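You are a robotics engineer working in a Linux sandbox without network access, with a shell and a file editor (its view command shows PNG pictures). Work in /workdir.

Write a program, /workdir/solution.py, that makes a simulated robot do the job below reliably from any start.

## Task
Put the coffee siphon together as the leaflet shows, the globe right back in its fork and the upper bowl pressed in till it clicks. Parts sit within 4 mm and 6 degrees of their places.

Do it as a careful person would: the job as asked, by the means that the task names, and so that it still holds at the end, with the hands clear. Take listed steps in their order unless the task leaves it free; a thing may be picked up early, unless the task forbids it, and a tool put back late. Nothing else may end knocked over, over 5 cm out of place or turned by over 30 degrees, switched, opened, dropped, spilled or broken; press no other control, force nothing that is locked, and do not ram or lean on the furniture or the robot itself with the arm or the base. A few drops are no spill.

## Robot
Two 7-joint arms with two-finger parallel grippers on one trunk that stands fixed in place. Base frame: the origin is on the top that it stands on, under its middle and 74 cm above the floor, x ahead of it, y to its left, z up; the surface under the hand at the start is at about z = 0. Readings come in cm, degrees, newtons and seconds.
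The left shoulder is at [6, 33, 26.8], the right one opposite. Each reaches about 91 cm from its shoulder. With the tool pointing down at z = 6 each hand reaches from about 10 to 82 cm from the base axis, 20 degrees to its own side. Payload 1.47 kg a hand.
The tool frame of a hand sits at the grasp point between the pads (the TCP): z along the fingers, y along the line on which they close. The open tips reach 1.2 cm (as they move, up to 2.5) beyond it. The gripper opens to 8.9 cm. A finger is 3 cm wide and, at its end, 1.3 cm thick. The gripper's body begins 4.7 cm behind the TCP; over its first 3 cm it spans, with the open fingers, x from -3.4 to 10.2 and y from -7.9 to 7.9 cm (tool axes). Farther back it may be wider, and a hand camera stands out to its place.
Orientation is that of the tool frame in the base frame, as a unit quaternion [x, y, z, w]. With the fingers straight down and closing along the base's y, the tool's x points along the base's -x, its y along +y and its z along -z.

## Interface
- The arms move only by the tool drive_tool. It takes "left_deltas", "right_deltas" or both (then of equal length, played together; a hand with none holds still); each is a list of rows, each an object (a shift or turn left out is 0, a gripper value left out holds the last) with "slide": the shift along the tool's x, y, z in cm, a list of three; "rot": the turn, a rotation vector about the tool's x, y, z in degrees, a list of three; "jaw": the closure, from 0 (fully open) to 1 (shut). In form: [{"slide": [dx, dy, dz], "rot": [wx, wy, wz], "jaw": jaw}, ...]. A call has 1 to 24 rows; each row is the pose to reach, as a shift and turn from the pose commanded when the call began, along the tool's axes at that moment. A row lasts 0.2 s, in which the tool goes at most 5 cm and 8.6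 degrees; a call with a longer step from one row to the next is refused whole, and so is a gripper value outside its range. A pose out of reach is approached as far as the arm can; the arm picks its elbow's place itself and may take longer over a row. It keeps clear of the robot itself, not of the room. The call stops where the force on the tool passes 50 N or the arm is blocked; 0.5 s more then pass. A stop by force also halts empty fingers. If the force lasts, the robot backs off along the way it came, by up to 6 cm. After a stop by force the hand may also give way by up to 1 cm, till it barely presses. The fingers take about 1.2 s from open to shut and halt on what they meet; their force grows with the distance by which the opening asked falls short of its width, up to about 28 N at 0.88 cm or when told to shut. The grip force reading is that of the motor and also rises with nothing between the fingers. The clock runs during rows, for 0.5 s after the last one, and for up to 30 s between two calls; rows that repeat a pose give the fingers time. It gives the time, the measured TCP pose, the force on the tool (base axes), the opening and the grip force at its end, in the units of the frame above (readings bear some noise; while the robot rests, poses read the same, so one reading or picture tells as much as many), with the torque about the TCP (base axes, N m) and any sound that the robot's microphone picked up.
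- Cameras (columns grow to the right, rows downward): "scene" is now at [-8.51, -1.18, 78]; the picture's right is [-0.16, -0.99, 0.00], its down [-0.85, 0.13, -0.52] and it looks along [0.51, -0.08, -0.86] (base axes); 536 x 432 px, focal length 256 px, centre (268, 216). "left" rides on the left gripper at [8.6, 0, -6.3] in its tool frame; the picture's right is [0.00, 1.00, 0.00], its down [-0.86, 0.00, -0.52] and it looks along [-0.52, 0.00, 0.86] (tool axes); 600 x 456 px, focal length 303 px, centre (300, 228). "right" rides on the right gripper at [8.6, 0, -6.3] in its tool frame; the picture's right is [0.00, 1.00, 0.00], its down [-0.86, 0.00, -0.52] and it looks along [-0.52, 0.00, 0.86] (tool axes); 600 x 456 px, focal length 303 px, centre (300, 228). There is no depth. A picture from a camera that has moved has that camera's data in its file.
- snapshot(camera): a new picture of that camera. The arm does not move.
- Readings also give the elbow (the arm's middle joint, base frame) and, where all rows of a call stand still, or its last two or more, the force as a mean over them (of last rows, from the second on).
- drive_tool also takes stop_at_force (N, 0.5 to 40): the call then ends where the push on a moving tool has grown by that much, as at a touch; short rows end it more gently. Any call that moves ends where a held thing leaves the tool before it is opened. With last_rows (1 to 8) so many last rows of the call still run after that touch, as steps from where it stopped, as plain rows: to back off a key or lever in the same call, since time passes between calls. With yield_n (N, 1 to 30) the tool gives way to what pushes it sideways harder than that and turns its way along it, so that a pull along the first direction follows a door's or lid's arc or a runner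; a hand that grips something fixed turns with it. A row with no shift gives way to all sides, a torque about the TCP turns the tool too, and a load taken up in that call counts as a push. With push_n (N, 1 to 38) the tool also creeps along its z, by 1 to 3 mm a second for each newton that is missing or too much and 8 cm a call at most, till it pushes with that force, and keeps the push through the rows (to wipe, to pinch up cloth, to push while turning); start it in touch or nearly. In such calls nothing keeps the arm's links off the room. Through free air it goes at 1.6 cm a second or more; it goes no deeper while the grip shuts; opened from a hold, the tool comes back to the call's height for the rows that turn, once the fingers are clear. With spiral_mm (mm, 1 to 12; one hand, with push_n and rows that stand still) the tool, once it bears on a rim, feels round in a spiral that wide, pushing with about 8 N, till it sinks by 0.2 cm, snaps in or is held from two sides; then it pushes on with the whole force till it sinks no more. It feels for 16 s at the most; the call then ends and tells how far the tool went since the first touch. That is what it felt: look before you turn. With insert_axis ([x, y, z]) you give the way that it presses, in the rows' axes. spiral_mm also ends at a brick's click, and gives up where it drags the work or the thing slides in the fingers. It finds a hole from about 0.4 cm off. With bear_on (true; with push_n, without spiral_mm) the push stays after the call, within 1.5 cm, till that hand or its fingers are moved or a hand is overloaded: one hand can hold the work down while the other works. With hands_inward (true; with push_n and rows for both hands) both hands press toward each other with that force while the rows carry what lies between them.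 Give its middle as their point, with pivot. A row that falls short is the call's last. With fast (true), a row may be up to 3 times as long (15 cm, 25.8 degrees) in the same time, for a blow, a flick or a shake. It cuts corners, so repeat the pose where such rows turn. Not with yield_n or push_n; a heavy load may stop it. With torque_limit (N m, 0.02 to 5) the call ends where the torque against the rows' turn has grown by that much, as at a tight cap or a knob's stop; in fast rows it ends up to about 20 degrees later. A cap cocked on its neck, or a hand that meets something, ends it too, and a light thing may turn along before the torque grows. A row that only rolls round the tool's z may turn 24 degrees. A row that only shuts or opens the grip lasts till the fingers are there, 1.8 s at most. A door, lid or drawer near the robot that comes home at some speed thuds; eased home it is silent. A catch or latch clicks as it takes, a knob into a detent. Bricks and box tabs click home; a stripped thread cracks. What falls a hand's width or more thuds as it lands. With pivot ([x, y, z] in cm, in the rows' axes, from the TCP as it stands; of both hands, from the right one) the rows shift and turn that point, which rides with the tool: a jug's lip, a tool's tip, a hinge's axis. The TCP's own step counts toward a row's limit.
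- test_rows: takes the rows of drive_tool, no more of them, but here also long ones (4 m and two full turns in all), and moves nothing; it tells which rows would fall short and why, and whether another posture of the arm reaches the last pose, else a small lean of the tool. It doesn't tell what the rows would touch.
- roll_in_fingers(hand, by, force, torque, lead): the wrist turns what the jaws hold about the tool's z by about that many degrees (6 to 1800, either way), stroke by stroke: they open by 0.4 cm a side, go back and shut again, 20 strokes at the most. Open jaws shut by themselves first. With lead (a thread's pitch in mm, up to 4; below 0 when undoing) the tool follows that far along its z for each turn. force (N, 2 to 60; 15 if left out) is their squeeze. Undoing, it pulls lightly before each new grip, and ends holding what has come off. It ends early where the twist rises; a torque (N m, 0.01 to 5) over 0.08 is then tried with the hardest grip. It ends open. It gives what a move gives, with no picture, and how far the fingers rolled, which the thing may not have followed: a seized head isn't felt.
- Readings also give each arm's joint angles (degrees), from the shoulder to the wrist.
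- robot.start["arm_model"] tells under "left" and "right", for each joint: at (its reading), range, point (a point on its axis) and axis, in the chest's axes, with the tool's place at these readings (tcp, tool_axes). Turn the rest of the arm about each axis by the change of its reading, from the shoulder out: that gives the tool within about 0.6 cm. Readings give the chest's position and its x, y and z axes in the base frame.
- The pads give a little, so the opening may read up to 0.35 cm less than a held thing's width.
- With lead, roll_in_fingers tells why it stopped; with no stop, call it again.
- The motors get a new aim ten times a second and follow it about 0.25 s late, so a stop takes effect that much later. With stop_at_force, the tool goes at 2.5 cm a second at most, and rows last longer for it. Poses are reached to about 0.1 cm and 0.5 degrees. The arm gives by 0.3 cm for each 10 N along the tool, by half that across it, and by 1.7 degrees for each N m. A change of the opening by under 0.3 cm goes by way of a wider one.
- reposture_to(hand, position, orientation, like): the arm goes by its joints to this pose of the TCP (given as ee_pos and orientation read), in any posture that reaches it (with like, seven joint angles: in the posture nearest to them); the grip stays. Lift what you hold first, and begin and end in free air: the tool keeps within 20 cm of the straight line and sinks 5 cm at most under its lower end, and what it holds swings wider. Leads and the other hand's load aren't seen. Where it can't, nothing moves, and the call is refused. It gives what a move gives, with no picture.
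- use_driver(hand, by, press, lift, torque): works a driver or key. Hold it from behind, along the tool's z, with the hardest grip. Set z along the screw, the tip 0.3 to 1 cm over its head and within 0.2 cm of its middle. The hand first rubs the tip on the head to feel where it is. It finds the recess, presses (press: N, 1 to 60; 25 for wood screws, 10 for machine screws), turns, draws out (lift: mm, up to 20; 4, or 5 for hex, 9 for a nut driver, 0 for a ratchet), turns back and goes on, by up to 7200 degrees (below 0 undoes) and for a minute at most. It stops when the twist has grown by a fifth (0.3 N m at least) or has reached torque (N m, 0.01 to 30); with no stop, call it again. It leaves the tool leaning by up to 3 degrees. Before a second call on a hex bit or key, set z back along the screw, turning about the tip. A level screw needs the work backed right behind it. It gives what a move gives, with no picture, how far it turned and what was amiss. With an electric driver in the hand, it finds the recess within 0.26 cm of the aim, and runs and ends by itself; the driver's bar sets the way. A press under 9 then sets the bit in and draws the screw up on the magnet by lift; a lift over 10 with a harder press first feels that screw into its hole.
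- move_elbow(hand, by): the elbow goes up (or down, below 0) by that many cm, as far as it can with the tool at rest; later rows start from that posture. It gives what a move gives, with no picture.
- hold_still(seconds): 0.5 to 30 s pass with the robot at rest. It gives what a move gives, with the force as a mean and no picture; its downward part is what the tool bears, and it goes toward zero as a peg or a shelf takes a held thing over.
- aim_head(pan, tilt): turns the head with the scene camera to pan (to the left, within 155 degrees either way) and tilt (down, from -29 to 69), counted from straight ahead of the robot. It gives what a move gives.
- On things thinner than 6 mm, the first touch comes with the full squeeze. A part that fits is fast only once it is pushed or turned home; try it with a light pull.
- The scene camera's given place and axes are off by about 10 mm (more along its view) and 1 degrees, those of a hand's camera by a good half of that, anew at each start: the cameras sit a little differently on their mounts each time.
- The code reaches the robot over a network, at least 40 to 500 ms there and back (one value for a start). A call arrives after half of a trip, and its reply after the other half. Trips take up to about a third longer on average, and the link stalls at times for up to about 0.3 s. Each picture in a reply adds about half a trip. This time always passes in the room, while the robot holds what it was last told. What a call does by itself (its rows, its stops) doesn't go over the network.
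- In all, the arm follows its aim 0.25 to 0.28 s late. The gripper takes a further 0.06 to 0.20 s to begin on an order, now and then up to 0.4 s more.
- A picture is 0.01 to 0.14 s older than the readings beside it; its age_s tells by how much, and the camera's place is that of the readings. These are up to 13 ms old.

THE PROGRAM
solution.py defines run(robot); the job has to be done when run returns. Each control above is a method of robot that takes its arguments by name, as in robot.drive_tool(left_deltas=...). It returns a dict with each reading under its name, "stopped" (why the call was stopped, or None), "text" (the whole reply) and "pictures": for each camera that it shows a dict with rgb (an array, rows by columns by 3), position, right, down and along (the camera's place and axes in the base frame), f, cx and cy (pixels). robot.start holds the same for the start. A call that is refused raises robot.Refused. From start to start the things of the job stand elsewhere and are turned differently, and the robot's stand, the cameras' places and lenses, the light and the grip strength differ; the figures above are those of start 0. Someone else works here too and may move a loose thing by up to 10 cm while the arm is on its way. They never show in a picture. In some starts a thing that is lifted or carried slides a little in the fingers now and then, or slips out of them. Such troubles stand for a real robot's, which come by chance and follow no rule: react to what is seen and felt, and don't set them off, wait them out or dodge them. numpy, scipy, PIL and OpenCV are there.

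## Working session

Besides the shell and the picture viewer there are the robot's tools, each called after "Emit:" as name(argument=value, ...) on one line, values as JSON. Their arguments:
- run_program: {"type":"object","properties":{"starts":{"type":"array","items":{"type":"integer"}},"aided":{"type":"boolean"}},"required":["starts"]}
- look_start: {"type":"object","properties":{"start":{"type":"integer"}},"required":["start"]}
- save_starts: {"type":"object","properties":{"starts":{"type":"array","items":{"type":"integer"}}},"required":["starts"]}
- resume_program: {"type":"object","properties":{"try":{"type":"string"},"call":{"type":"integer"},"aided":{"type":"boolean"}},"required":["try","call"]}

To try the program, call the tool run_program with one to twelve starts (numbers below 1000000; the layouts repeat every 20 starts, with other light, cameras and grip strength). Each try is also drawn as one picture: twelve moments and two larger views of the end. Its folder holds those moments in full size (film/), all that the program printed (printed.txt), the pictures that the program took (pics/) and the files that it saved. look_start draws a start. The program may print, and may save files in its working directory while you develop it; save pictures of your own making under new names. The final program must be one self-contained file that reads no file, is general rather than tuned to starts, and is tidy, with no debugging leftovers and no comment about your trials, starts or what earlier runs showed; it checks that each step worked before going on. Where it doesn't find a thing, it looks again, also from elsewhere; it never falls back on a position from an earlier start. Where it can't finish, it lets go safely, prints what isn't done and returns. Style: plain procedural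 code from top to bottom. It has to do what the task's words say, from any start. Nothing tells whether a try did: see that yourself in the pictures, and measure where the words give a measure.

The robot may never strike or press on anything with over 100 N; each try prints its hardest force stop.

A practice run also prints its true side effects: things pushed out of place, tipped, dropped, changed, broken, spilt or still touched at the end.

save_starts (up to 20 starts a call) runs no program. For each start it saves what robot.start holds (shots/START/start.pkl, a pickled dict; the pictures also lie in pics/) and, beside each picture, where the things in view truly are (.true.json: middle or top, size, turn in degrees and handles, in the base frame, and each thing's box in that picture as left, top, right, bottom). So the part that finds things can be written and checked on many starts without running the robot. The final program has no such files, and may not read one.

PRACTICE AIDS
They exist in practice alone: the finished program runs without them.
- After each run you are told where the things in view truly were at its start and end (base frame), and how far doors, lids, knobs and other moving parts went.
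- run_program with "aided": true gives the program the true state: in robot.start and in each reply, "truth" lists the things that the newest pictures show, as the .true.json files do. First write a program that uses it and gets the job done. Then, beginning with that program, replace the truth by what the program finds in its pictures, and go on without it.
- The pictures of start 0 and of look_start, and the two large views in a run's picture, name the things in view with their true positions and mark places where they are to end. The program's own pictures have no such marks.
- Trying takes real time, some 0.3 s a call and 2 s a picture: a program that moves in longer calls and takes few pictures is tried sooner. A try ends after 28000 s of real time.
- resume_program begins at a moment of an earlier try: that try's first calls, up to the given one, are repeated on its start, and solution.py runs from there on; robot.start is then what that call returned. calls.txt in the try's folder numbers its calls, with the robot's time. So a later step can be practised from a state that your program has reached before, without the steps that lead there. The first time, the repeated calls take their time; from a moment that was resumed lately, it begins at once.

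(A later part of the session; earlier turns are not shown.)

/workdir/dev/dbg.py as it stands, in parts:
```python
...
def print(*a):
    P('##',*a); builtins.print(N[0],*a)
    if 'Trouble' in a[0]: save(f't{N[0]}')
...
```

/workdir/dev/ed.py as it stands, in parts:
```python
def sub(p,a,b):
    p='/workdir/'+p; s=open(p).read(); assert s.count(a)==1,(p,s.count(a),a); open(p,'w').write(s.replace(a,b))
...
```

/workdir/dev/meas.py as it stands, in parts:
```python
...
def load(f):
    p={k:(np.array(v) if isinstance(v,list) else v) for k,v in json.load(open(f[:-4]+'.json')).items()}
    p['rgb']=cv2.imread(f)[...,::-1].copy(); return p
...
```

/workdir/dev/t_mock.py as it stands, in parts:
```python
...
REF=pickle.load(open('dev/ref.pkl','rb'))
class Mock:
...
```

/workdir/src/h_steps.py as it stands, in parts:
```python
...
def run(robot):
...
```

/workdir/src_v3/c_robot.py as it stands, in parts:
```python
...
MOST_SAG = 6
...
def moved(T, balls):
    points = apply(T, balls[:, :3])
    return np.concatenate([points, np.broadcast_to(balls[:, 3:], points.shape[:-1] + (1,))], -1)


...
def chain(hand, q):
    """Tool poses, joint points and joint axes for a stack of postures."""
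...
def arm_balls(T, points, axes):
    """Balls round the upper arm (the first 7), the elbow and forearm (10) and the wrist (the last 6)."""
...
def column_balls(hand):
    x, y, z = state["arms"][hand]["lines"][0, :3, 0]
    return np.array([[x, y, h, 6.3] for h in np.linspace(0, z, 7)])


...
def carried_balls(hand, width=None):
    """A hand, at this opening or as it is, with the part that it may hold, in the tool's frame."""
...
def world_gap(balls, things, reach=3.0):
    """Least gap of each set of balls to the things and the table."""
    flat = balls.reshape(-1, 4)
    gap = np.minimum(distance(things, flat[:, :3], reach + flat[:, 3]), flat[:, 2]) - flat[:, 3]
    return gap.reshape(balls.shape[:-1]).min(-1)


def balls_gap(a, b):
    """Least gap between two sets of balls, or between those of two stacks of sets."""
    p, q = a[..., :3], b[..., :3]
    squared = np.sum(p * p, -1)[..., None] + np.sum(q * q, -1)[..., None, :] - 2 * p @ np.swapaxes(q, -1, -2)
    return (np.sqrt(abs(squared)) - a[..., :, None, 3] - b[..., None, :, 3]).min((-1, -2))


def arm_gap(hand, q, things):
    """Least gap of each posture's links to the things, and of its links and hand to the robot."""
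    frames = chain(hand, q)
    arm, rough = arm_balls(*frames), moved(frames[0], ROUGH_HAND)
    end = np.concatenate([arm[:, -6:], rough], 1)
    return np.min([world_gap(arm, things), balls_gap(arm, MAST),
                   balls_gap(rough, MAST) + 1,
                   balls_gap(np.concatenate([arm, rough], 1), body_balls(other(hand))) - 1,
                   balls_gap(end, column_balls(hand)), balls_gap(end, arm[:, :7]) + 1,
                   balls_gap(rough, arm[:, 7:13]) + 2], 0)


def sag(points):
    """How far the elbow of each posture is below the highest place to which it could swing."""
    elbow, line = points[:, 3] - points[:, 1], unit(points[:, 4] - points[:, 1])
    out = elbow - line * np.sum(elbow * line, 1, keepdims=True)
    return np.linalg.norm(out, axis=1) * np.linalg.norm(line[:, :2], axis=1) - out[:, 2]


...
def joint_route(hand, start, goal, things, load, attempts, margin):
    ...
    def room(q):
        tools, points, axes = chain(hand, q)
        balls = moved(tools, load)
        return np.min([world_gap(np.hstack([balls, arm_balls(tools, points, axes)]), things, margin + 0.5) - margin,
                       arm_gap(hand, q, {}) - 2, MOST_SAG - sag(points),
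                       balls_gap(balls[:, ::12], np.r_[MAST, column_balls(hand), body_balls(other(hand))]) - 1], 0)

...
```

```bash
cd /workdir; cat src/h_steps.py; cat dev/dbg.py; cat dev/load.py
```

```text
# ---------------------------------------------------------------- the steps

AWKWARD = 11
MOST_TROUBLES, MOST_ALIKE = 16, 5
FIRM_PRESS, MOST_PRESS = 5, 18
CREPT = 0.16

# How much lower the rod goes from where the fingers are just over the bowl's rim: only their pads fit in.
PADS_IN_BOWL = 1.1

# How far a part may sit off its known pose along and about the tool's axes; and its likely slides along x and z.
PLAY = np.array([0.4, 0.12, 0.4, 0.3, 3, 0.3])
SLIDES = ((0, 0), (0, 1), (1, 0.5), (-1, 0.5), (0, 1.8))

# The heights between which a part has to show as it is put in: on the part, and over its seat.
JOINT = {"burner": (0, 4), "globe": (6, 11), "bowl": (-2, 12), "rod": (-3, 10), "lid": (-3, 3)}
SOCKET = {"burner": (0, 4), "globe": (6, 11), "bowl": (-2, 9), "rod": (4, 13), "lid": (-3, 0)}


def confirm(picture, name):
    """Bring the poses of a part and of those round it up to date from a close picture."""
    near = [n for n in PARTS if n in state["things"] and n not in state["done"]
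            and np.linalg.norm(centre_of(n, state["things"][n]) - centre_of(name, state["things"][name])) < 18]
    loose = {n: on_table(n, state["things"][n], 0.6) for n in near}
    things, support = fit([picture], state["things"], loose, CLOSE_REACHES)
    for n, (share, sought) in support.items():
        if share < (0.8 * ENOUGH[n] if n == name else 0.2) and sought > (15 if n == name else 80):
            state["doubted"].add(n)
            raise Trouble(f"the {n} is not where it was")
        if share > ENOUGH[n] and sought > (15 if n == name else 60):
            state["things"][n] = things[n]


def take(name, plans):
    """Take a part by the first of the plans to whose start there is a free route, and lift it."""
    k = travel([(cost, hand, way[1][0], q[0], way[2]) for cost, hand, _, way, q in plans], surroundings())
    if k is None:
        raise Trouble(f"there is no way to take the {name}")
    _, hand, hold, (_, path, width), _ = plans[k]
    state["doubted"].add(name)
    state["failed"].append((name, hand, hold["width"]))
    on_part = inverse(state["things"][name]) @ path
    for k in (1, 2):
        confirm(look(hand), name)
        path = state["things"][name] @ on_part
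        if world_gap(moved(path[:3], hand_balls(width)), surroundings(name)).min() < 0.05:
            raise Trouble(f"there is no room for the fingers at the {name}")
        if glide(hand, path[k], stop_at_force=6) and np.linalg.norm((tool_pose(hand) - path[2])[:3, 3]) > 0.25:
            raise Trouble(f"the hand met something on its way to the {name}")
    set_opening(hand, 0)
    if abs(opening(hand) - hold["width"]) > 0.45:
        set_opening(hand, width)
        raise Trouble(f"the fingers did not close on the {name} as they should")
    state["taken from"], state["tries"] = state["things"][name], 0
    state["held"] = hand, name, hold_on(state["things"][name], tool_pose(hand))
    if glide(hand, *path[3:], stop_at_force=10):
        glide(hand, path[2], stop_at_force=4)
        let_go(path[0])
        raise Trouble(f"the {name} did not come clear")
    state["failed"].pop()


def let_go(away):
    """Open the fingers a little and draw the hand back to a pose."""
    (hand, name, _), state["held"] = state["held"], None
    state["doubted"].add(name)
    set_opening(hand, opening(hand) + 0.9)
    if glide(hand, away, stop_at_force=5):
        raise Trouble("the hand met something as it drew back")


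def bring(ways):
    """Carry the held part to the start of the best of the ways. Returns that way and its postures."""
    hand, name, _ = state["held"]
    ranked = best_postures(hand, ways, surroundings(name))
    k = travel([(cost, hand, way[1][0], q[0], None) for cost, way, q in ranked], surroundings(name))
    if k is None:
        raise Trouble(f"there is no way to carry the {name} on")
    return ranked[k][1:]


def set_down(spots):
    """Set the held part down at one of the spots and leave it."""
    hand, name, hold = state["held"]
    (_, path, _), _ = bring(ways_to_set_down(name, hold, opening(hand), spots))
    if not glide(hand, shift(z=1) @ path[3], stop_at_force=4):
        glide(hand, shift(z=-1.5) @ path[3], step=0.25, stop_at_force=3)
    let_go(tool_pose(hand) @ inverse(path[3]) @ path[-1])
    park(hand)


def effort(name, mover, T):
    """The cost of putting a part in, were the mover at this pose, or gone."""
    things = state["things"]
    state["things"] = surroundings(mover) if T is None else {**things, mover: T}
    plans = plans_to_take(name, state["things"][name])
    state["things"] = things
    return plans[0][0] if plans else np.inf


def move_aside(mover, name, limit):
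    """Move a part to a free spot, if the named part can then be put in for less than the limit."""
    T, spots = state["things"][mover], []
    if mover != name and effort(name, mover, None) >= limit:
        return False
    for spot in [spot for tilt in natural_tilts(mover) for spot in free_spots(mover, tilt, 5)]:
        there = settled(mover, spot)
        if effort(name, mover, there) < limit and (mover == name or effort(mover, mover, there) < AWKWARD):
            spots.append(spot)
            plans = plans_to_take(mover, T, spots)
            if plans:
                take(mover, plans)
                set_down(spots)
                state["things"][mover] = settled(mover, state["things"][mover])
                return True
    return False


def as_held(pictures):
    """The pose of the held part that the pictures show best, however it may have slid or turned in the fingers."""
    hand, name, hold = state["held"]
    tool, best, least = tool_pose(hand), state["things"][name], ENOUGH[name]
    for angle, (x, z) in product(sorted(range(-96, 97, 12), key=abs), SLIDES):
        start = tool @ shift(x, 0, z) @ turn(y=angle) @ inverse(hold)
        if world_gap(moved(tool[None], PALM), {name: start})[0] < -0.5:
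            continue
        things, support = fit(pictures, {**state["things"], name: start}, {name: (tool, PLAY * [4, 1, 4, 1, 4, 1])},
                              (16, 12, 8, 6, 4, 3, 2))
        share, sought = support[name]
        if share > least and sought > 25:
            best, least = things[name], share + 0.03
            if share > ENOUGH[name] + 0.18:
                break
    return best


def measure(pictures, first):
    """Measure how the held part sits in the fingers, and where its host is. Tells whether it showed."""
    hand, name, _ = state["held"]
    host, T = HOST[name], state["things"][HOST[name]]
    sway = {"stand": (0.3, 0.3, 0.1, FIRM, FIRM, 1), "globe": (0.3, 0.3, 0.15, FIRM, FIRM, FIRM),
            "bowl": (0.2, 0.2, 0.15, 1, 1, FIRM)}[host]
    loose = {name: (tool_pose(hand), PLAY * (1 if first else 0.3)),
             host: (T @ shift(z=BOWL_SEAT * (host == "bowl")), np.array(sway) * (1 if first else 0.4))}
    start = as_held(pictures) if first else state["things"][name]
    things, support = fit(pictures, {**state["things"], name: start}, loose, CLOSE_REACHES)
    if first and support[host][0] < 0.85 * ENOUGH[host]:
        raise Trouble(f"the {host} is not where it was")
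    if support[name][0] < ENOUGH[name] * (1 if first else 0.9) and (first or support[name][1] > 30):
        return False
    state["held"] = hand, name, hold_on(things[name], tool_pose(hand))
    state["things"].update(things)
    return True


def height_over(goal):
    return state["things"][state["held"][1]][2, 3] - goal[2, 3]


def press_home(hand):
    """Press the held bowl down in small steps till it has clicked and sits firm, and ease off."""
    for _ in range(15):
        push = state["reading"][hand + "_force"][2]
        if push > (FIRM_PRESS if clicked() else MOST_PRESS) or glide(hand, shift(z=-0.12) @ state["aim"][hand]):
            break
    glide(hand, shift(z=tool_pose(hand)[2, 3] - state["aim"][hand][2, 3]) @ state["aim"][hand], step=0.3)
    return clicked()


def insert(spin):
    """Guide the held part from before its host to its place. Tells whether it got there."""
    hand, name, hold = state["held"]
    poses, state["sounds"] = way_in(name, hold, spin), []
    home_in(hand, poses[1] @ hold, stop_at_force=4)
    glide(hand, state["aim"][hand] @ inverse(tool_pose(hand)) @ poses[2] @ hold, step=0.6, stop_at_force=3)
    if np.linalg.norm((state["things"][name] - poses[2])[:3, 3]) > 0.35:
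        return False
    if not measure([look(hand), look(other(hand))], first=False):
        return False
    hold = state["held"][2]
    poses = way_in(name, hold, spin)
    home_in(hand, poses[2] @ hold, stop_at_force=3)
    beyond = shift(z=-PADS_IN_BOWL if name == "rod" else -0.4)
    glide(hand, beyond @ state["aim"][hand] @ inverse(tool_pose(hand)) @ poses[3] @ hold, step=0.2, stop_at_force=3)
    if name == "bowl":
        return height_over(poses[3]) < 1.2 and press_home(hand)
    return height_over(poses[3]) < 0.33


def put_in(name):
    """Put the held part in its place, watched by the other hand, and check it after letting go."""
    hand, seen_from = state["held"][0], []
    state["tries"] += 1
    for _ in range(4):
        (_, _, spin), postures = bring(own_side_first(hand, ways_to_put(name, state["held"][2], opening(hand))))
        state["booked"] = {hand: postures[[2, 4, 7, 10]]}
        marks = np.r_[axis_marks(state["things"][name], *JOINT[name]), axis_marks(seat(name), *SOCKET[name])]
        pictures = [look(hand)] + look_round(other(hand), marks, 2, seen_from)
        state["booked"] = {}
        ways = ways_to_put(name, state["held"][2], opening(hand), [spin]) if measure(pictures, first=True) else []
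        path = ways[0][1] if best_postures(hand, ways, surroundings(name), 1) else None
        if path is not None and np.linalg.norm(to_twist(inverse(tool_pose(hand)) @ path[0]) * [5, 5, 5, 1, 1, 1]) < 22:
            glide(hand, path[0], stop_at_force=4)
            if insert(spin):
                break
            back = shift(*(tool_pose(hand) - path[7])[:2, 3] * (name in PARTS[2:])) @ path
            glide(hand, shift(z=max(back[6, 2, 3] - tool_pose(hand)[2, 3], 0)) @ tool_pose(hand), back[2], back[0],
                  stop_at_force=10)
        park(other(hand))
    else:
        raise Trouble(f"the {name} does not go in")
    let_go(tool_pose(hand) @ inverse(path[7]) @ path[-1])
    pictures = [look(hand), look(other(hand))]
    if "globe" in state["done"]:
        follow_globe(pictures)
    if not in_place(pictures, name):
        pictures += look_round(other(hand), seat_marks(name), 2, seen_from)
        if not in_place(pictures, name):
            raise Trouble(f"the {name} does not sit in its place")
    state["done"].append(name)
    state["doubted"].discard(name)
    park(other(hand))
    park(hand)


def push_back():
    """Where the globe has crept forward in its fork, push it right back with shut fingertips."""
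    for _ in range(2):
        if "globe" not in state["done"] or creep() < CREPT:
            return
        ways = ways_to_push()
        plans = sorted(((cost, hand, way[1], q) for hand in HANDS
                        for cost, way, q in best_postures(hand, ways, surroundings(), 4)[:4]), key=lambda plan: plan[0])
        k = travel([(cost, hand, path[0], q[0], 0) for cost, hand, path, q in plans], surroundings())
        if k is None:
            return
        _, hand, path, _ = plans[k]
        if not glide(hand, path[2], stop_at_force=3):
            glide(hand, shift(*-(creep() + 0.4) * seat("globe")[:3, 0]) @ path[3], step=0.1, stop_at_force=2)
        glide(hand, path[2], path[0], stop_at_force=8)
        park(hand)
        follow_globe(look_closely(axis_marks(seat("globe"), 7, 11), 2))


def install(name):
    """Get a part from where it is to its place; if need be, it or a neighbour is moved aside first."""
    if name not in state["things"]:
        raise Trouble(f"the {name} is nowhere to be seen")
    plans = plans_to_take(name, state["things"][name])
    if not plans or plans[0][0] > AWKWARD:
        places = np.array([state["things"][name][:3, 3], seat(name)[:3, 3]])
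        later = sorted((n for n in PARTS[PARTS.index(name) + 1:] if n in state["things"]),
                       key=lambda n: distance({n: state["things"][n]}, places, 99).min())
        if any(move_aside(mover, name, plans[0][0] - 3 if plans else np.inf) for mover in (name, *later)):
            plans = plans_to_take(name, state["things"][name])
    take(name, plans)
    put_in(name)


def clear_hands():
    """Take the hands out of the way; one that holds a part only rises."""
    state["booked"] = {}
    for hand in HANDS:
        withdraw(hand)
    state["things"]["unseen"] = np.eye(4)
    for hand in free_hands():
        park(hand)


def lay_aside():
    """Set the held part down wherever there is room: as it rests by itself if that can be done."""
    _, name, hold = state["held"]
    state["things"].pop("unseen", None)
    hanging = angle_between(hold[:3, 2], -UP)
    set_down([state["taken from"]] * (name == "rod")
             + [spot for tilt in natural_tilts(name) + [hanging / 4, hanging] for spot in free_spots(name, tilt, 7)])


def take_stock():
    """Find out how things stand. A part in hand is kept if it is due and has been tried only once."""
    clear_hands()
    survey()
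    if state["held"] and not (is_due(state["held"][1]) and state["tries"] == 1):
        lay_aside()
        survey()


def give_up():
    """Leave everything at rest, with the hands empty."""
    for _ in range(3):
        try:
            clear_hands()
            if state["held"]:
                lay_aside()
            return
        except Trouble as trouble:
            print(f"Trouble: {trouble}.")


def assemble():
    """Put in every part that is not in place yet, and make sure at the end that all of them still are."""
    if state["held"]:
        put_in(state["held"][1])
    push_back()
    for name in PARTS:
        if name not in state["done"]:
            install(name)
            push_back()
    check_done(look_closely(axis_marks(state["things"]["stand"], 3, 30), 2, (42, 50)))
    if len(state["done"]) < len(PARTS):
        raise Trouble("a part has left its place")


def run(robot):
    start, troubles = robot.start, []
    state.update(robot=robot, reading=start, errors={camera: np.zeros(6) for camera in CAMERA_SLACK},
                 arms={hand: arm_model(start["arm_model"][hand], np.array(start["chest position"])) for hand in HANDS},
                 things={}, table=[], done=[], doubted=set(), missed=set(), held=None, booked={}, sounds=[], plans=0,
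                 failed=[], troubles=troubles)
    state["aim"] = {hand: tool_pose(hand) for hand in HANDS}
    while len(troubles) < MOST_TROUBLES and not any(troubles.count(t) >= MOST_ALIKE for t in troubles):
        try:
            take_stock()
            assemble()
            break
        except Trouble as trouble:
            print(f"Trouble: {trouble}.")
            troubles.append(str(trouble))
    else:
        give_up()
    if len(state["done"]) < len(PARTS):
        print("Not in place: " + ", ".join(name for name in PARTS if name not in state["done"]) + ".")
    elif creep() > 2 * CREPT:
        print("The globe is not right back in its fork.")
    else:
        print("The siphon is put together.")


# ======== DEV ONLY
import pickle,time,builtins
np.set_printoptions(precision=2,suppress=True,linewidth=200,legacy='1.25')
NAMES={'siphon stand':'stand','spirit burner':'burner','glass globe':'globe','filter rod':'rod','siphon lid':'lid','upper bowl':'bowl','leaflet':'leaflet','wooden bowl rest':'rest'}
TRUTH={};N=[0];LAST=[0];LOG=[];T0=time.time();VERB=[0]
def P(*a):
    with open('log.txt','a') as f: builtins.print(f"[{N[0]} t{state['reading']['time_s']:.0f} p{len(LOG)}]",*a,file=f)
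def print(*a):
    P('##',*a); builtins.print(N[0],*a)
    if 'Trouble' in a[0]: save(f't{N[0]}')
def rd(h):
    r=state['reading']; return f"w{r[h+'_gripper_width']} g{r[h+'_grip_force']} F{r[h+'_force']} M{r[h+'_moment']} z{r[h+'_ee_pos'][2]}"
def txt(r): return [l for l in r['text'].split('\n') if l and not l.startswith(('left_','right_','chest','head','time','left joints','right joints','stopped'))]
_call=call
def call(control,**a):
    try: r=_call(control,**a)
    except Trouble as e:
        h=a.get('hand')
        if h:
            q=np.linspace(joints(h),a['like'],15); T=chain(h,q)[0][:,:3,3]; u=unit(T[-1]-T[0])
            P('REFUSED',h,joints(h).round(),np.round(a['like']),f'sink {min(T[0,2],T[-1,2])-T[:,2].min():.1f} dev {np.linalg.norm(np.cross(T-T[0],u),axis=1).max():.1f} self {arm_gap(h,q,{}).min():.1f}',T[0],T[-1],str(e)[25:120])
        raise
    finally: pass
    N[0]+=1; LAST[0]=r
    for t in r.get('truth') or []: TRUTH[NAMES.get(t['name'],t['name'])]=t
    if control=='reposture_to' and (abs(joints(a['hand'])-a['like']).max()>60 or np.linalg.norm(np.diff(chain(a['hand'],[joints(a['hand']),a['like']])[1][:,3],axis=0))>4): P('POSTURE off',a['hand'],joints(a['hand']).round(),np.round(a['like']))
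    h=a.get('hand') or ('left' if 'left_deltas' in a else 'right')
    if control in('drive_tool','reposture_to','hold_still') and (r.get('stopped') or txt(r) or VERB[0]): P('   ',control,h,rd(h),str(r.get('stopped'))[:90],txt(r))
    return r
_look=snapshot
def snapshot(c):
    p=_look(c); q=dict(p); q['image']=None; q['rgb']=cv2.imencode('.png',LAST[0]['pictures'][c]['rgb'])[1]
    LOG.append(dict(pic=q,things=dict(state['things']),truth=dict(TRUTH),held=state['held'],errors=dict(state['errors']),done=list(state['done']),reading={k:v for k,v in state['reading'].items() if k not in('pictures','text')})); return p
def tr(n,T=None):
    if n not in TRUTH or (T is None and n not in state['things']): return ''
    t=TRUTH[n]; T=state['things'][n] if T is None else T
    return f"err{centre_of(n,T)-np.array(t['centre'])} tilt {angle_between(T[:3,2],UP):.1f}/{t['tilt']}"
SUP=[None]
_fit=fit
def fit(*a,**k):
    r=_fit(*a,**k); SUP[0]=r; return r
def sup(): return ' '.join(f'{n}:{s:.2f}/{c:.0f}' for n,(s,c) in SUP[0][1].items())
def wrap(name,before=None,after=None):
    f=globals()[name]
    def g(*a,**k):
        b=before(*a,**k) if before else None
        try: r=f(*a,**k)
        except Trouble as e:
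            if name in('confirm','measure'): P('  ',name,'raised',sup())
            raise
        if after: after(r,b,*a,**k)
        return r
    globals()[name]=g
def tilt_of(p): return np.degrees(np.arctan2(-p[0,2],-p[2,2]))
def save(tag): pickle.dump({k:v for k,v in state.items() if k!='robot'},open(f'state_{tag}.pkl','wb'))
wrap('survey',None,lambda r,b:P('survey',state['done'],' '.join(f"{n}{centre_of(n,T).round(1)}@{angle_between(T[:3,2],UP):.0f}" for n,T in state['things'].items()),f'real {time.time()-T0:.0f}'))
wrap('install',lambda n:(P('INSTALL',n,f'real {time.time()-T0:.0f}'),save(N[0])))
wrap('take',lambda n,pl:pl and P(' take',n,pl[0][1],f"cost {pl[0][0]:.1f} tilt {tilt_of(pl[0][2]['pose']):.0f} w {pl[0][3][2]:.1f}"),lambda r,b,n,pl:P('  lifted',rd(state['held'][0])))
wrap('confirm',lambda p,n:state['things'][n],lambda r,b,p,n:P('  confirm',sup(),centre_of(n,state['things'][n])-centre_of(n,b),tr(n)))
wrap('bring',None,lambda r,b,w:P('  brought',f'{r[0][0]:.1f}',r[0][2] if np.isscalar(r[0][2]) else r[0][2][:3,3],rd(state['held'][0])))
wrap('measure',lambda p,first:(state['held'][2],state['things'][HOST[state['held'][1]]]),lambda r,b,p,first:P('  measure',r,len(p),sup(),'slid',to_twist(state['held'][2]@inverse(b[0]))[[0,1,2,4]] if 0 else to_twist(inverse(b[0])@state['held'][2])[[0,1,2,4]],'host',(state['things'][HOST[state['held'][1]]]-b[1])[:3,3],tr(state['held'][1])))
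wrap('insert',None,lambda r,b,spin:P('  insert',r,rd(state['held'][0]),'off',to_twist(inverse(way_in(state['held'][1],state['held'][2],spin)[3])@state['things'][state['held'][1]])[:5]))
wrap('in_place',None,lambda r,b,p,n:P('  in_place',n,r,len(p),sup(),centre_of(n,SUP[0][0][n])-centre_of(n,seat(n)),f"{angle_between(SUP[0][0][n][:3,2],UP):.1f}",tr(n,SUP[0][0][n])))
wrap('follow_globe',None,lambda r,b,p:P('  follow_globe',len(p),sup(),f'creep {creep():.2f}'))
wrap('ways_to_push',None,lambda r,b:P(' PUSH',len(r),f'creep {creep():.2f}'))
wrap('press_home',lambda h:VERB.__setitem__(0,1),lambda r,b,h:VERB.__setitem__(0,0))
wrap('move_aside',None,lambda r,b,*a:P(' aside',a,r))
wrap('recognise',None,lambda r,b,p,n,c,*a,**k:(not r or state['troubles']) and c and P('  recognise',n,r,len(c),sup()))
wrap('examine',None,lambda r,b,p,n,l:P('  examined',n,n in state['things'] and centre_of(n,state['things'][n]),sup(),tr(n),TRUTH.get(n,{}).get('centre')))
wrap('seems_gone',None,lambda r,b,p,n:r and P('  seems_gone',n,[q['camera'] for q in p],sup(),tr(n)))
DROPS={}
_take=take
def take(n,pl):
    _take(n,pl)
    if DROPS.get(n):
        DROPS[n]-=1; h=state['held'][0]; rng=np.random.default_rng(N[0]+int(state['reading']['time_s']*100)); T=tool_pose(h); w=opening(h)
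        for _ in range(200):
            v=np.r_[rng.uniform(-3,3,2),rng.uniform(-.3,1.5)]; r=rng.uniform(-4.5,4.5,3)
            poses=np.array([shift(*v*k)@T@turn(*r*k) for k in range(1,6)])
            q,ok=follow(h,joints(h)[None],poses[None])
            if ok[0] and world_gap(moved(poses,carried_balls(h,w+1.5)),surroundings(n)).min()>2 and arm_gap(h,q[0],surroundings(n)).min()>1.5: break
        else: poses=np.array([T]*5)
        rows=[dict(slide=d[:3].tolist(),rot=d[3:].tolist()) for d in [to_twist(inverse(T)@p) for p in poses]]; rows[1]['jaw']=float(np.clip(1-(w+1.5)/OPEN,0,1))
        r=call('drive_tool',**{h+'_deltas':rows}); state['aim'][h]=tool_pose(h) if r['stopped'] else poses[-1]
        call('drive_tool',**{h+'_deltas':[dict(jaw=rows[1]['jaw'])]}); pause(1); set_opening(h,0); P('DROPPED',n,tool_pose(h)[:3,3]); check_hold()
_run=run
def run(robot):
    try:
        if RESUME:
            state.update(pickle.load(open(RESUME,'rb')),robot=robot,reading=robot.start,sounds=[]); N[0]=int(RESUME.split('_')[-1][:-4].lstrip('t')); state['troubles']=[]; state.setdefault('doubted',set()); state.setdefault('missed',set()); state.setdefault('failed',[])
            while len(state['troubles'])<MOST_TROUBLES:
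                try:
                    if state['troubles'] or '_t' in RESUME.split('/')[-1] : take_stock()
                    assemble()
                    break
                except Trouble as e: print(f'Trouble: {e}'); state['troubles'].append(1)
                except ZeroDivisionError: break
        else: _run(robot)
    finally:
        pickle.dump(LOG,open('log.pkl','wb')); P(f'real {time.time()-T0:.0f}')
_install=install
def install(n):
    _install(n); (n==UNTIL) and 1/0
RESUME=None;UNTIL=None
MOST_TROUBLES=8;MOST_ALIKE=3
import sys,glob,pickle,json,time
sys.path.insert(0,'/workdir/dev')
for _f in sorted(glob.glob('/workdir/src/[a-z]_*.py')): exec(compile(open(_f).read(),_f,'exec'))
np.set_printoptions(precision=2, suppress=True, linewidth=170)
def start_of(s): return pickle.load(open(f'/workdir/shots/{s}/start.pkl','rb'))
def truth_of(s):
    T={}
    for c in ['scene','left','right']:
        for t in json.load(open(f'/workdir/shots/{s%20}/pics/000_{c}.true.json'))['things']: T[t['name']]=t
    return T
exec(open('/workdir/dev/truth.py').read())
from mont import mont
def load_data(d):
    D=pickle.load(open(d+'/data.pkl','rb')); st=D['start']
    state.clear(); state.update(arms={h:arm_model(st['arm_model'][h],np.array(st['chest position'])) for h in HANDS},booked={},held=None,done=[],reading=st,plans=0,errors={c:np.zeros(6) for c in ('scene','left','right')})
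    pics=[]
    for l in D['log']:
        state['reading']=l['reading']; p=as_picture(l['cam'],l['pic']); p['tag']=l['tag']; p['rgb']=l['pic']['rgb']; p['reading']=l['reading']; pics.append(p)
    return D,pics
def overlay(p,things,names=None,z=2,crop=None,gain=1.4):
    im=cv2.resize(np.clip(p['rgb'][...,::-1]*float(gain),0,255).astype('uint8'),None,fx=z,fy=z,interpolation=cv2.INTER_CUBIC); allp=[]
    for n in names or things:
        i=contours([p],n,things)[0]; px=project(p,apply(things[n],SHAPES[n]['edges'][i,0]))[0]
        for u,v in (px+.5)*z-.5: cv2.circle(im,(int(round(u)),int(round(v))),1 if z>2 else 0,(0,0,255) if z>2 else (0,255,255),-1)
    if crop:
        c=(project(p,np.array([crop[0]]))[0][0]*z).astype(int); h=crop[1]
        im=cv2.copyMakeBorder(im,h,h,h,h,cv2.BORDER_CONSTANT); c=np.clip(c,0,[600*z,456*z]); im=im[c[1]:c[1]+2*h,c[0]:c[0]+2*h]
    return im

def load_log(d):
    L=pickle.load(open(d+'/log.pkl','rb'))
    for l in L: l['pic']['rgb']=cv2.imdecode(l['pic']['rgb'],1); l['pic']['image']=cv2.GaussianBlur(l['pic']['rgb'].astype('float32'),(0,0),.6)
    state['errors']=dict(L[-1]['errors']); return L

def load_state(f): state.clear(); state.update(pickle.load(open(f,'rb'))); state.setdefault('sounds',[]); state.setdefault('missed',set()); state.setdefault('failed',[])
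def at(l): state.update(things=dict(l['things']),held=l['held'],errors=dict(l['errors']),done=list(l['done']),reading=l['reading']); state['aim']={h:tool_pose(h) for h in HANDS}
```

```bash
cd /workdir; cat dev/t_mock.py; cat dev/ed.py; ls dev; ls runs | tail -30; grep -n -i "lean" runs/025_start87/*.txt | head
```

```text
exec(open('/workdir/dev/load.py').read())
REF=pickle.load(open('dev/ref.pkl','rb'))
class Mock:
    class Refused(Exception): pass
    def __init__(s,st):
        s.start=st; s.q={h:np.array(st[h+'_joint angles'],float) for h in HANDS}; s.w={h:8.9 for h in HANDS}; s.t=0; s.n=0; s.T={}; s.mingap=9
        for h in HANDS:
            T=shift(*st[h+'_ee_pos']); T[:3,:3]=Rotation.from_quat(st[h+'_orientation']).as_matrix(); s.T[h]=T
    def rep(s,stopped=None):
        s.n+=1; r={'time_s':s.t,'stopped':stopped,'text':'heard: snap'}
        for h in HANDS: r.update({h+'_ee_pos':s.T[h][:3,3].tolist(),h+'_orientation':Rotation.from_matrix(s.T[h][:3,:3]).as_quat().tolist(),h+'_joint angles':s.q[h].tolist(),h+'_gripper_width':s.w[h],h+'_grip_force':27,h+'_force':[0,0,0]})
        return r
    def hold_still(s,seconds): s.t+=seconds; return s.rep()
    def aim_head(s,**k): return s.rep()
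    def reposture_to(s,hand,position,orientation,like):
        T=shift(*position); T[:3,:3]=Rotation.from_quat(orientation).as_matrix(); s.T[hand]=T; s.t+=1+abs(s.q[hand]-like).max()/40; s.q[hand]=np.array(like); return s.rep()
    def drive_tool(s,stop_at_force=None,**k):
        (key,rows),=k.items(); h=key[:-7]; T0=s.T[h]; s.t+=.7
        for r in rows:
            s.t+=.25
            if 'jaw' in r: s.w[h]=OPEN*(1-r['jaw']) if r['jaw']<1 else W[0]; s.t+=1; continue
            T=T0@from_twist(r['slide']+r['rot']); q,ok=solve_arm(h,T,[s.q[h]])
            if not ok[0]: print('   unreachable'); return s.rep()
            s.q[h]=q[0]; s.T[h]=T
            if stop_at_force==3 and state['held'] and SET[0] and apply(T@inverse(state['held'][2]),SHAPES[state['held'][1]]['edges'][:,0])[:,2].min()<0.01: return s.rep('force')
        return s.rep()
W=[0];SET=[0]
def look(c): pause(); return {'pose':tool_pose(c)@CAMERA if c in HANDS else np.eye(4)}
def confirm(*a): pass
def measure(*a,**k): return True
def follow_globe(p): pass
def in_place(p,n): state['things'][n]=seat(n); return True
def tilt_of(p): return np.degrees(np.arctan2(-p[0,2],-p[2,2]))
_take=take
def take(n,pl):
    if pl: W[0]=pl[0][2]['width']; print(f"| {n} {pl[0][1][0]} t{tilt_of(pl[0][2]['pose']):.0f} c{pl[0][0]:.1f}",end=' ',flush=True)
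    _take(n,pl)
_sd=set_down
def set_down(sp): SET[0]=1; n=state['held'][1]; _sd(sp); SET[0]=0; print('->',centre_of(n,state['things'][n]).round(0),end=' ')
_lr=look_round
def look_round(h,m,c,*a,**k):
    r=_lr(h,m,c,*a,**k)
    if len(r)<c: print(f'VIEWS{len(r)}',end=' ')
    return r
def survey():
    if state['troubles']: raise SystemError
    overview(0); state['things']=dict(TH)
    feet = [apply(T, thing_balls(name)[:, :3]) for name, T in state["things"].items()]
    feet = np.concatenate(feet + [column_balls(hand)[:, :3] for hand in HANDS] + [[[0, 0, 0]]])
    state["table"] = feet[feet[:, 2] < 1, :2].tolist()
if __name__=='__main__':
  for L in map(int,sys.argv[1:]):
    D=pickle.load(open(REF[L]['dir']+'/data.pkl','rb')); TH=REF[L]['things']; R=Mock(D['start']); t=time.time(); print(L,end=' ')
    try: run(R)
    except SystemError: pass
    print(f'   calls {R.n} sim {R.t:.0f} cpu {time.time()-t:.0f}',flush=True)
def sub(p,a,b):
    p='/workdir/'+p; s=open(p).read(); assert s.count(a)==1,(p,s.count(a),a); open(p,'w').write(s.replace(a,b))
def block(p,a,b,new):
    p='/workdir/'+p; s=open(p).read(); i=s.index(a); j=s.index(b,i+1) if b else len(s); open(p,'w').write(s[:i]+new+s[j:])
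base.py
dbg.py
dims_out.txt
dims_src.txt
e1.py
e2.py
e2lib.py
e3.py
ed.py
ev.py
ev2.py
ev3.py
kin.py
load.py
meas.py
mkref.py
mont.py
names.py
ortho.py
r_data.py
r_phys.py
rect.py
ref.pkl
rp.py
t_creep.py
t_det.py
t_dims.py
t_drop.py
t_fit.py
t_grip.py
t_leaf.py
t_mock.py
t_mock2.py
t_mock3.py
t_plan.py
t_post.py
t_post2.py
t_post3.py
t_pp.py
t_push.py
t_watch.py
t_why.py
truth.py
x_post.py
x_push.py
023_start62
023_start64
023_start65
023_start66
023_start67
023_start68
024_start69
024_start70
024_start71
024_start72
024_start73
024_start74
024_start75
024_start76
024_start77
024_start78
024_start79
024_start80
025_start100
025_start107
025_start81
025_start82
025_start83
025_start84
025_start85
025_start86
025_start87
025_start88
025_start95
025_start99
runs/025_start87/log.txt:12:[59 t124 p13]     reposture_to left w4.92 g26.9 F[1.3, -6.1, 1.8] M[-0.11, 0.04, 0.09] z33.66 None ['the left upper arm leant on something, up to 13 N']
runs/025_start87/log.txt:13:[60 t126 p13]     reposture_to left w4.92 g27.0 F[0.3, 0.4, -0.2] M[0.02, 0.02, 0.06] z50.14 None ['the left upper arm leant on something, up to 6 N']
```

```bash
cd /workdir; cp -r src src_v4; cat > dev/t_self.py <<'E'
import sys
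_argv=sys.argv; __name__='x'
exec(open('/workdir/dev/t_mock.py').read())
def selfgap(h,q):
    fr=chain(h,q); return balls_gap(moved(fr[0],carried_balls(h)),arm_balls(*fr)[:,:7])
G=[]
_rp=Mock.reposture_to
def rp(s,hand,position,orientation,like):
    q=np.linspace(s.q[hand],like,12); G.append(('r',selfgap(hand,q).min())); return _rp(s,hand,position,orientation,like)
Mock.reposture_to=rp
_dt=Mock.drive_tool
def dt(s,**k):
    r=_dt(s,**k); h=[x for x in k if x.endswith('deltas')][0][:-7]; G.append(('d',selfgap(h,s.q[h][None])[0])); return r
Mock.drive_tool=dt
for L in map(int,sys.argv[1:]):
    G.clear(); D=pickle.load(open(REF[L]['dir']+'/data.pkl','rb')); TH=REF[L]['things']; R=Mock(D['start']); t=time.time(); print(L,end=' ')
    try: run(R)
    except SystemError: pass
    print(f'   calls {R.n} sim {R.t:.0f} cpu {time.time()-t:.0f}','SELF r',np.sort([g for k,g in G if k=='r'])[:3].round(1),'d',np.sort([g for k,g in G if k=='d'])[:2].round(1),flush=True)
E
export OMP_NUM_THREADS=1 OPENBLAS_NUM_THREADS=1
(timeout 560 python3 dev/t_self.py 7 0 1 2 3 4 5 6 8 9 > /tmp/s1.txt 2>&1 &) ; timeout 560 python3 dev/t_self.py 10 11 12 13 14 15 16 17 18 19 > /tmp/s2.txt 2>&1; sleep 15; cat /tmp/s1.txt /tmp/s2.txt
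```

```text
7 | burner r t42 c8.1 -> [24. 21.  2.] | burner l t42 c8.3 | globe r t-0 c6.4 | bowl l t75 c3.2 | rod r t-0 c4.6 | lid r t20 c7.3 The siphon is put together.
   calls 319 sim 457 cpu 90 SELF r [2.  2.9 3.9] d [8.8 8.8]
0 | burner l t42 c5.9 | globe r t-0 c1.6 | bowl r t-90 c8.0 -> [ 54. -27.   2.] | bowl r t-75 c2.8 | rod r t-0 c2.6 | lid r t-0 c2.4 The siphon is put together.
   calls 307 sim 444 cpu 67 SELF r [6.3 6.3 6.5] d [20.1 20.3]
1 | burner r t-66 c5.6 | globe r t-0 c2.0 | bowl r t75 c8.2 | rod r t-0 c2.5 | lid r t-0 c2.4 The siphon is put together.
   calls 285 sim 416 cpu 42 SELF r [8.9 8.9 9.1] d [17.7 18.1]
2 | burner r t42 c5.4 | globe r t-0 c1.7 | bowl r t-75 c2.6 | rod r t-0 c2.5 | lid r t-0 c2.5 The siphon is put together.
   calls 287 sim 418 cpu 35 SELF r [12.4 12.4 14.3] d [18.3 18.3]
3 | burner r t42 c6.2 | globe r t-0 c2.7 | bowl l t-90 c5.1 -> [24. -9.  2.] | bowl l t-75 c3.3 | rod r t-0 c1.7 | lid r t-0 c4.2 The siphon is put together.
   calls 304 sim 444 cpu 45 SELF r [16.3 16.5 16.5] d [16.3 16.5]
4 | burner r t42 c6.6 | globe r t-0 c2.0 | bowl r t-90 c10.5 -> [ 57. -30.   2.] | bowl r t-75 c2.4 | rod r t-0 c2.6 | lid l t-0 c3.1 The siphon is put together.
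   calls 300 sim 431 cpu 42 SELF r [3.7 3.7 8.6] d [17.2 17.8]
5 | burner r t42 c5.9 | globe r t-0 c1.7 | bowl l t-75 c3.3 | rod r t-0 c1.8 | lid l t-0 c2.7 The siphon is put together.
   calls 274 sim 388 cpu 23 SELF r [13. 13. 14.] d [18.  19.5]
6 | burner r t42 c7.6 | globe r t-0 c3.0 | bowl l t75 c3.0 | rod l t-0 c4.4 | lid r t-0 c4.0 The siphon is put together.
   calls 287 sim 414 cpu 25 SELF r [4.  4.  7.3] d [13.4 13.6]
8 | burner r t42 c5.5 | globe r t-0 c2.0 | bowl l t-75 c7.8 | rod r t-0 c4.8 | lid r t-0 c1.9 The siphon is put together.
   calls 271 sim 388 cpu 27 SELF r [11.5 11.5 12.6] d [16.8 18.3]
9 | burner r t42 c5.4 | globe r t-0 c1.8 | bowl r t-75 c5.8 | rod r t-0 c2.3 | lid r t-0 c1.8 The siphon is put together.
   calls 285 sim 398 cpu 30 SELF r [12.2 12.2 17.7] d [18.6 20.1]
10 | burner l t42 c6.2 | globe r t-0 c1.6 | bowl r t-75 c3.0 | rod r t-0 c3.6 | lid r t-0 c3.1 The siphon is put together.
   calls 290 sim 421 cpu 43 SELF r [ 7.6  8.9 13.3] d [18.4 18.5]
11 | burner l t42 c5.7 | globe r t-0 c1.7 | bowl l t95 c5.9 | rod l t-0 c1.9 | lid r t-0 c2.5 The siphon is put together.
   calls 286 sim 405 cpu 69 SELF r [9.4 9.8 9.8] d [22.1 23.6]
12 | burner l t42 c5.6 | globe r t-0 c3.0 | bowl r t75 c3.4 | rod r t-0 c2.0 | lid r t-0 c2.3 The siphon is put together.
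   calls 273 sim 395 cpu 43 SELF r [ 9.8  9.9 10.2] d [14.8 14.9]
13 | burner r t42 c5.6 | globe r t-0 c2.6 | bowl r t95 c6.3 | rod r t-0 c1.6 | lid l t-0 c2.3 The siphon is put together.
   calls 288 sim 422 cpu 45 SELF r [ 9.   9.2 11.3] d [17.4 17.5]
14 | burner r t42 c5.7 | globe r t-0 c2.9 | bowl l t90 c7.1 -> [ 45. -30.   2.] | bowl r t-75 c2.9 | rod r t-0 c2.8 | lid l t-0 c3.1 The siphon is put together.
   calls 308 sim 454 cpu 42 SELF r [4.3 4.3 7.1] d [16.5 17.6]
15 | burner r t42 c6.7 | globe r t-0 c3.4 | bowl r t70 c13.0 -> [ 54. -30.   2.] | bowl r t75 c2.9 | rod r t-0 c1.9 | lid r t-0 c2.1 The siphon is put together.
   calls 309 sim 451 cpu 43 SELF r [2.7 2.7 5.4] d [ 5.9 11.2]
16 | burner l t42 c6.1 | globe l t-0 c2.7 | bowl l t-55 c3.3 | rod r t-0 c2.0 | lid l t-0 c4.4 The siphon is put together.
   calls 280 sim 404 cpu 37 SELF r [2.4 2.4 3. ] d [18.6 18.6]
17 | burner r t42 c5.1 | globe r t-0 c2.0 | bowl r t75 c3.0 | rod r t-0 c2.3 | lid r t-0 c1.9 The siphon is put together.
   calls 276 sim 400 cpu 21 SELF r [11.1 11.1 11.8] d [16.7 17.2]
18 | burner l t42 c7.2 | globe l t-0 c3.0 | bowl l t75 c3.1 | rod l t-0 c1.7 | lid l t-0 c2.0 The siphon is put together.
   calls 287 sim 409 cpu 32 SELF r [ 9.5 10.1 10.1] d [15.6 15.8]
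19 | globe l t20 c8.6 -> [ 21. -15.   6.] | burner r t42 c5.5 | globe l t-0 c3.1 | bowl r t-75 c3.1 | rod r t-0 c2.2 | lid r t-0 c2.7 The siphon is put together.
   calls 309 sim 451 cpu 48 SELF r [ 6.4  6.4 12.5] d [21.2 21.4]
```

```bash
cd /workdir; python3 - <<'E'
exec(open('dev/ed.py').read())
sub('src/c_robot.py','''                   balls_gap(end, column_balls(hand)), balls_gap(end, arm[:, :7]) + 1,
                   balls_gap(rough, arm[:, 7:13]) + 2], 0)''','''                   balls_gap(end, column_balls(hand)), balls_gap(end, arm[:, :7]) + 1,
                   balls_gap(rough, arm[:, :7]) - 3, balls_gap(rough, arm[:, 7:13]) + 2], 0)''')
sub('src/c_robot.py','''        balls = moved(tools, load)
        return np.min([world_gap(np.hstack([balls, arm_balls(tools, points, axes)]), things, margin + 0.5) - margin,
                       arm_gap(hand, q, {}) - 2, MOST_SAG - sag(points),
''','''        balls, arm = moved(tools, load), arm_balls(tools, points, axes)
        return np.min([world_gap(np.hstack([balls, arm]), things, margin + 0.5) - margin,
                       arm_gap(hand, q, {}) - 2, MOST_SAG - sag(points), balls_gap(balls[:, ::6], arm[:, :7]) - 4,
''')
E
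export OMP_NUM_THREADS=1 OPENBLAS_NUM_THREADS=1
(timeout 560 python3 dev/t_self.py 7 0 1 2 3 4 5 6 8 9 > /tmp/s1.txt 2>&1 &) ; timeout 560 python3 dev/t_self.py 10 11 12 13 14 15 16 17 18 19 > /tmp/s2.txt 2>&1; sleep 25; cat /tmp/s1.txt /tmp/s2.txt; awk 'length>120{print FILENAME": "FNR": "length}' src/*.py
```

```text
7 | burner r t42 c8.1 -> [24. 21.  2.] | burner l t42 c8.3 | globe r t-0 c6.9 | bowl l t75 c3.2 | rod r t-0 c6.0 | lid r t-20 c8.8 The siphon is put together.
   calls 308 sim 432 cpu 46 SELF r [7.  7.  7.2] d [8.8 9. ]
0 | burner l t42 c5.9 | globe r t-0 c1.6 | bowl r t-90 c8.0 -> [ 54. -27.   2.] | bowl r t-75 c2.8 | rod r t-0 c2.6 | lid r t-0 c2.4 The siphon is put together.
   calls 307 sim 444 cpu 33 SELF r [6.3 6.3 6.5] d [20.1 20.3]
1 | burner r t-66 c5.6 | globe r t-0 c2.0 | bowl r t75 c8.2 | rod r t-0 c2.5 | lid r t-0 c2.4 The siphon is put together.
   calls 285 sim 416 cpu 24 SELF r [8.9 8.9 9.1] d [17.7 18.1]
2 | burner r t42 c5.4 | globe r t-0 c1.7 | bowl r t-75 c2.6 | rod r t-0 c2.5 | lid r t-0 c2.5 The siphon is put together.
   calls 287 sim 418 cpu 22 SELF r [12.4 12.4 14.3] d [18.3 18.3]
3 | burner r t42 c6.2 | globe r t-0 c2.7 | bowl l t-90 c5.1 -> [24. -9.  2.] | bowl l t-75 c3.3 | rod r t-0 c1.7 | lid r t-0 c4.2 The siphon is put together.
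   calls 304 sim 444 cpu 27 SELF r [16.3 16.5 16.5] d [16.3 16.5]
4 | burner r t42 c6.6 | globe r t-0 c2.0 | bowl r t-90 c10.5 -> [ 57. -30.   2.] | bowl r t-75 c2.4 | rod r t-0 c2.6 | lid l t-0 c3.1 The siphon is put together.
   calls 300 sim 431 cpu 24 SELF r [8.6 8.6 9.2] d [17.2 17.8]
5 | burner r t42 c5.9 | globe r t-0 c1.7 | bowl l t-75 c3.3 | rod r t-0 c1.8 | lid l t-0 c2.7 The siphon is put together.
   calls 274 sim 388 cpu 20 SELF r [13. 13. 14.] d [18.  19.5]
6 | burner r t42 c7.6 | globe r t-0 c3.0 | bowl l t75 c3.0 | rod l t-0 c4.4 | lid r t-0 c3.7 The siphon is put together.
   calls 282 sim 408 cpu 24 SELF r [ 7.3  7.3 10.3] d [13.4 13.6]
8 | burner r t42 c5.5 | globe r t-0 c2.0 | bowl l t-75 c7.8 | rod r t-0 c4.8 | lid r t-0 c1.9 The siphon is put together.
   calls 271 sim 388 cpu 23 SELF r [11.5 11.5 12.6] d [16.8 18.3]
9 | burner r t42 c5.4 | globe r t-0 c1.8 | bowl r t-75 c5.8 | rod r t-0 c2.3 | lid r t-0 c1.8 The siphon is put together.
   calls 285 sim 398 cpu 26 SELF r [12.2 12.2 17.7] d [18.6 20.1]
10 | burner l t42 c6.2 | globe r t-0 c1.6 | bowl r t-75 c3.0 | rod r t-0 c3.6 | lid r t-0 c3.1 The siphon is put together.
   calls 290 sim 421 cpu 22 SELF r [ 7.6  8.9 13.3] d [18.4 18.5]
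11 | burner l t42 c5.7 | globe r t-0 c1.7 | bowl l t95 c5.9 | rod l t-0 c1.9 | lid r t-0 c2.5 The siphon is put together.
   calls 286 sim 405 cpu 35 SELF r [9.4 9.8 9.8] d [22.1 23.6]
12 | burner l t42 c5.6 | globe r t-0 c3.0 | bowl r t75 c3.4 | rod r t-0 c2.0 | lid r t-0 c2.3 The siphon is put together.
   calls 273 sim 395 cpu 22 SELF r [ 9.8  9.9 10.2] d [14.8 14.9]
13 | burner r t42 c5.6 | globe r t-0 c2.6 | bowl r t95 c6.3 | rod r t-0 c1.6 | lid l t-0 c2.3 The siphon is put together.
   calls 288 sim 422 cpu 30 SELF r [ 9.   9.2 11.3] d [17.4 17.5]
14 | burner r t42 c5.7 | globe r t-0 c2.9 | bowl l t-90 c8.6 -> [ 45. -30.   2.] | bowl r t-75 c3.4 | rod r t-0 c2.7 | lid l t-0 c3.1 The siphon is put together.
   calls 306 sim 445 cpu 35 SELF r [11.4 11.4 12.8] d [16.5 17.6]
15 | burner r t42 c6.7 | globe r t-0 c3.4 | bowl r t70 c14.0 -> [ 54. -30.   2.] | bowl r t75 c2.9 | rod r t-0 c1.9 | lid r t-0 c2.1 The siphon is put together.
   calls 310 sim 452 cpu 30 SELF r [4.3 4.3 5.4] d [ 5.9 11.2]
16 | burner l t42 c6.1 | globe l t-0 c2.7 | bowl l t-55 c3.3 | rod r t-0 c2.1 | lid r t-0 c5.5 The siphon is put together.
   calls 283 sim 409 cpu 31 SELF r [ 6.7  6.7 10.4] d [18.2 18.2]
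17 | burner r t42 c5.1 | globe r t-0 c2.0 | bowl r t75 c3.0 | rod r t-0 c2.3 | lid r t-0 c1.9 The siphon is put together.
   calls 276 sim 400 cpu 19 SELF r [11.1 11.1 11.8] d [16.7 17.2]
18 | burner l t42 c7.2 | globe l t-0 c3.0 | bowl l t75 c3.1 | rod l t-0 c1.7 | lid l t-0 c2.0 The siphon is put together.
   calls 287 sim 409 cpu 32 SELF r [ 9.5 10.1 10.1] d [15.6 15.8]
19 | globe l t20 c8.6 -> [ 21. -15.   6.] | burner r t42 c5.5 | globe l t-0 c3.1 | bowl r t-75 c3.1 | rod r t-0 c2.2 | lid r t-0 c2.7 The siphon is put together.
   calls 309 sim 451 cpu 40 SELF r [ 6.4  6.4 12.5] d [21.2 21.4]
src/c_robot.py: 99: 121
src/d_search.py: 42: 122
src/d_search.py: 143: 123
```

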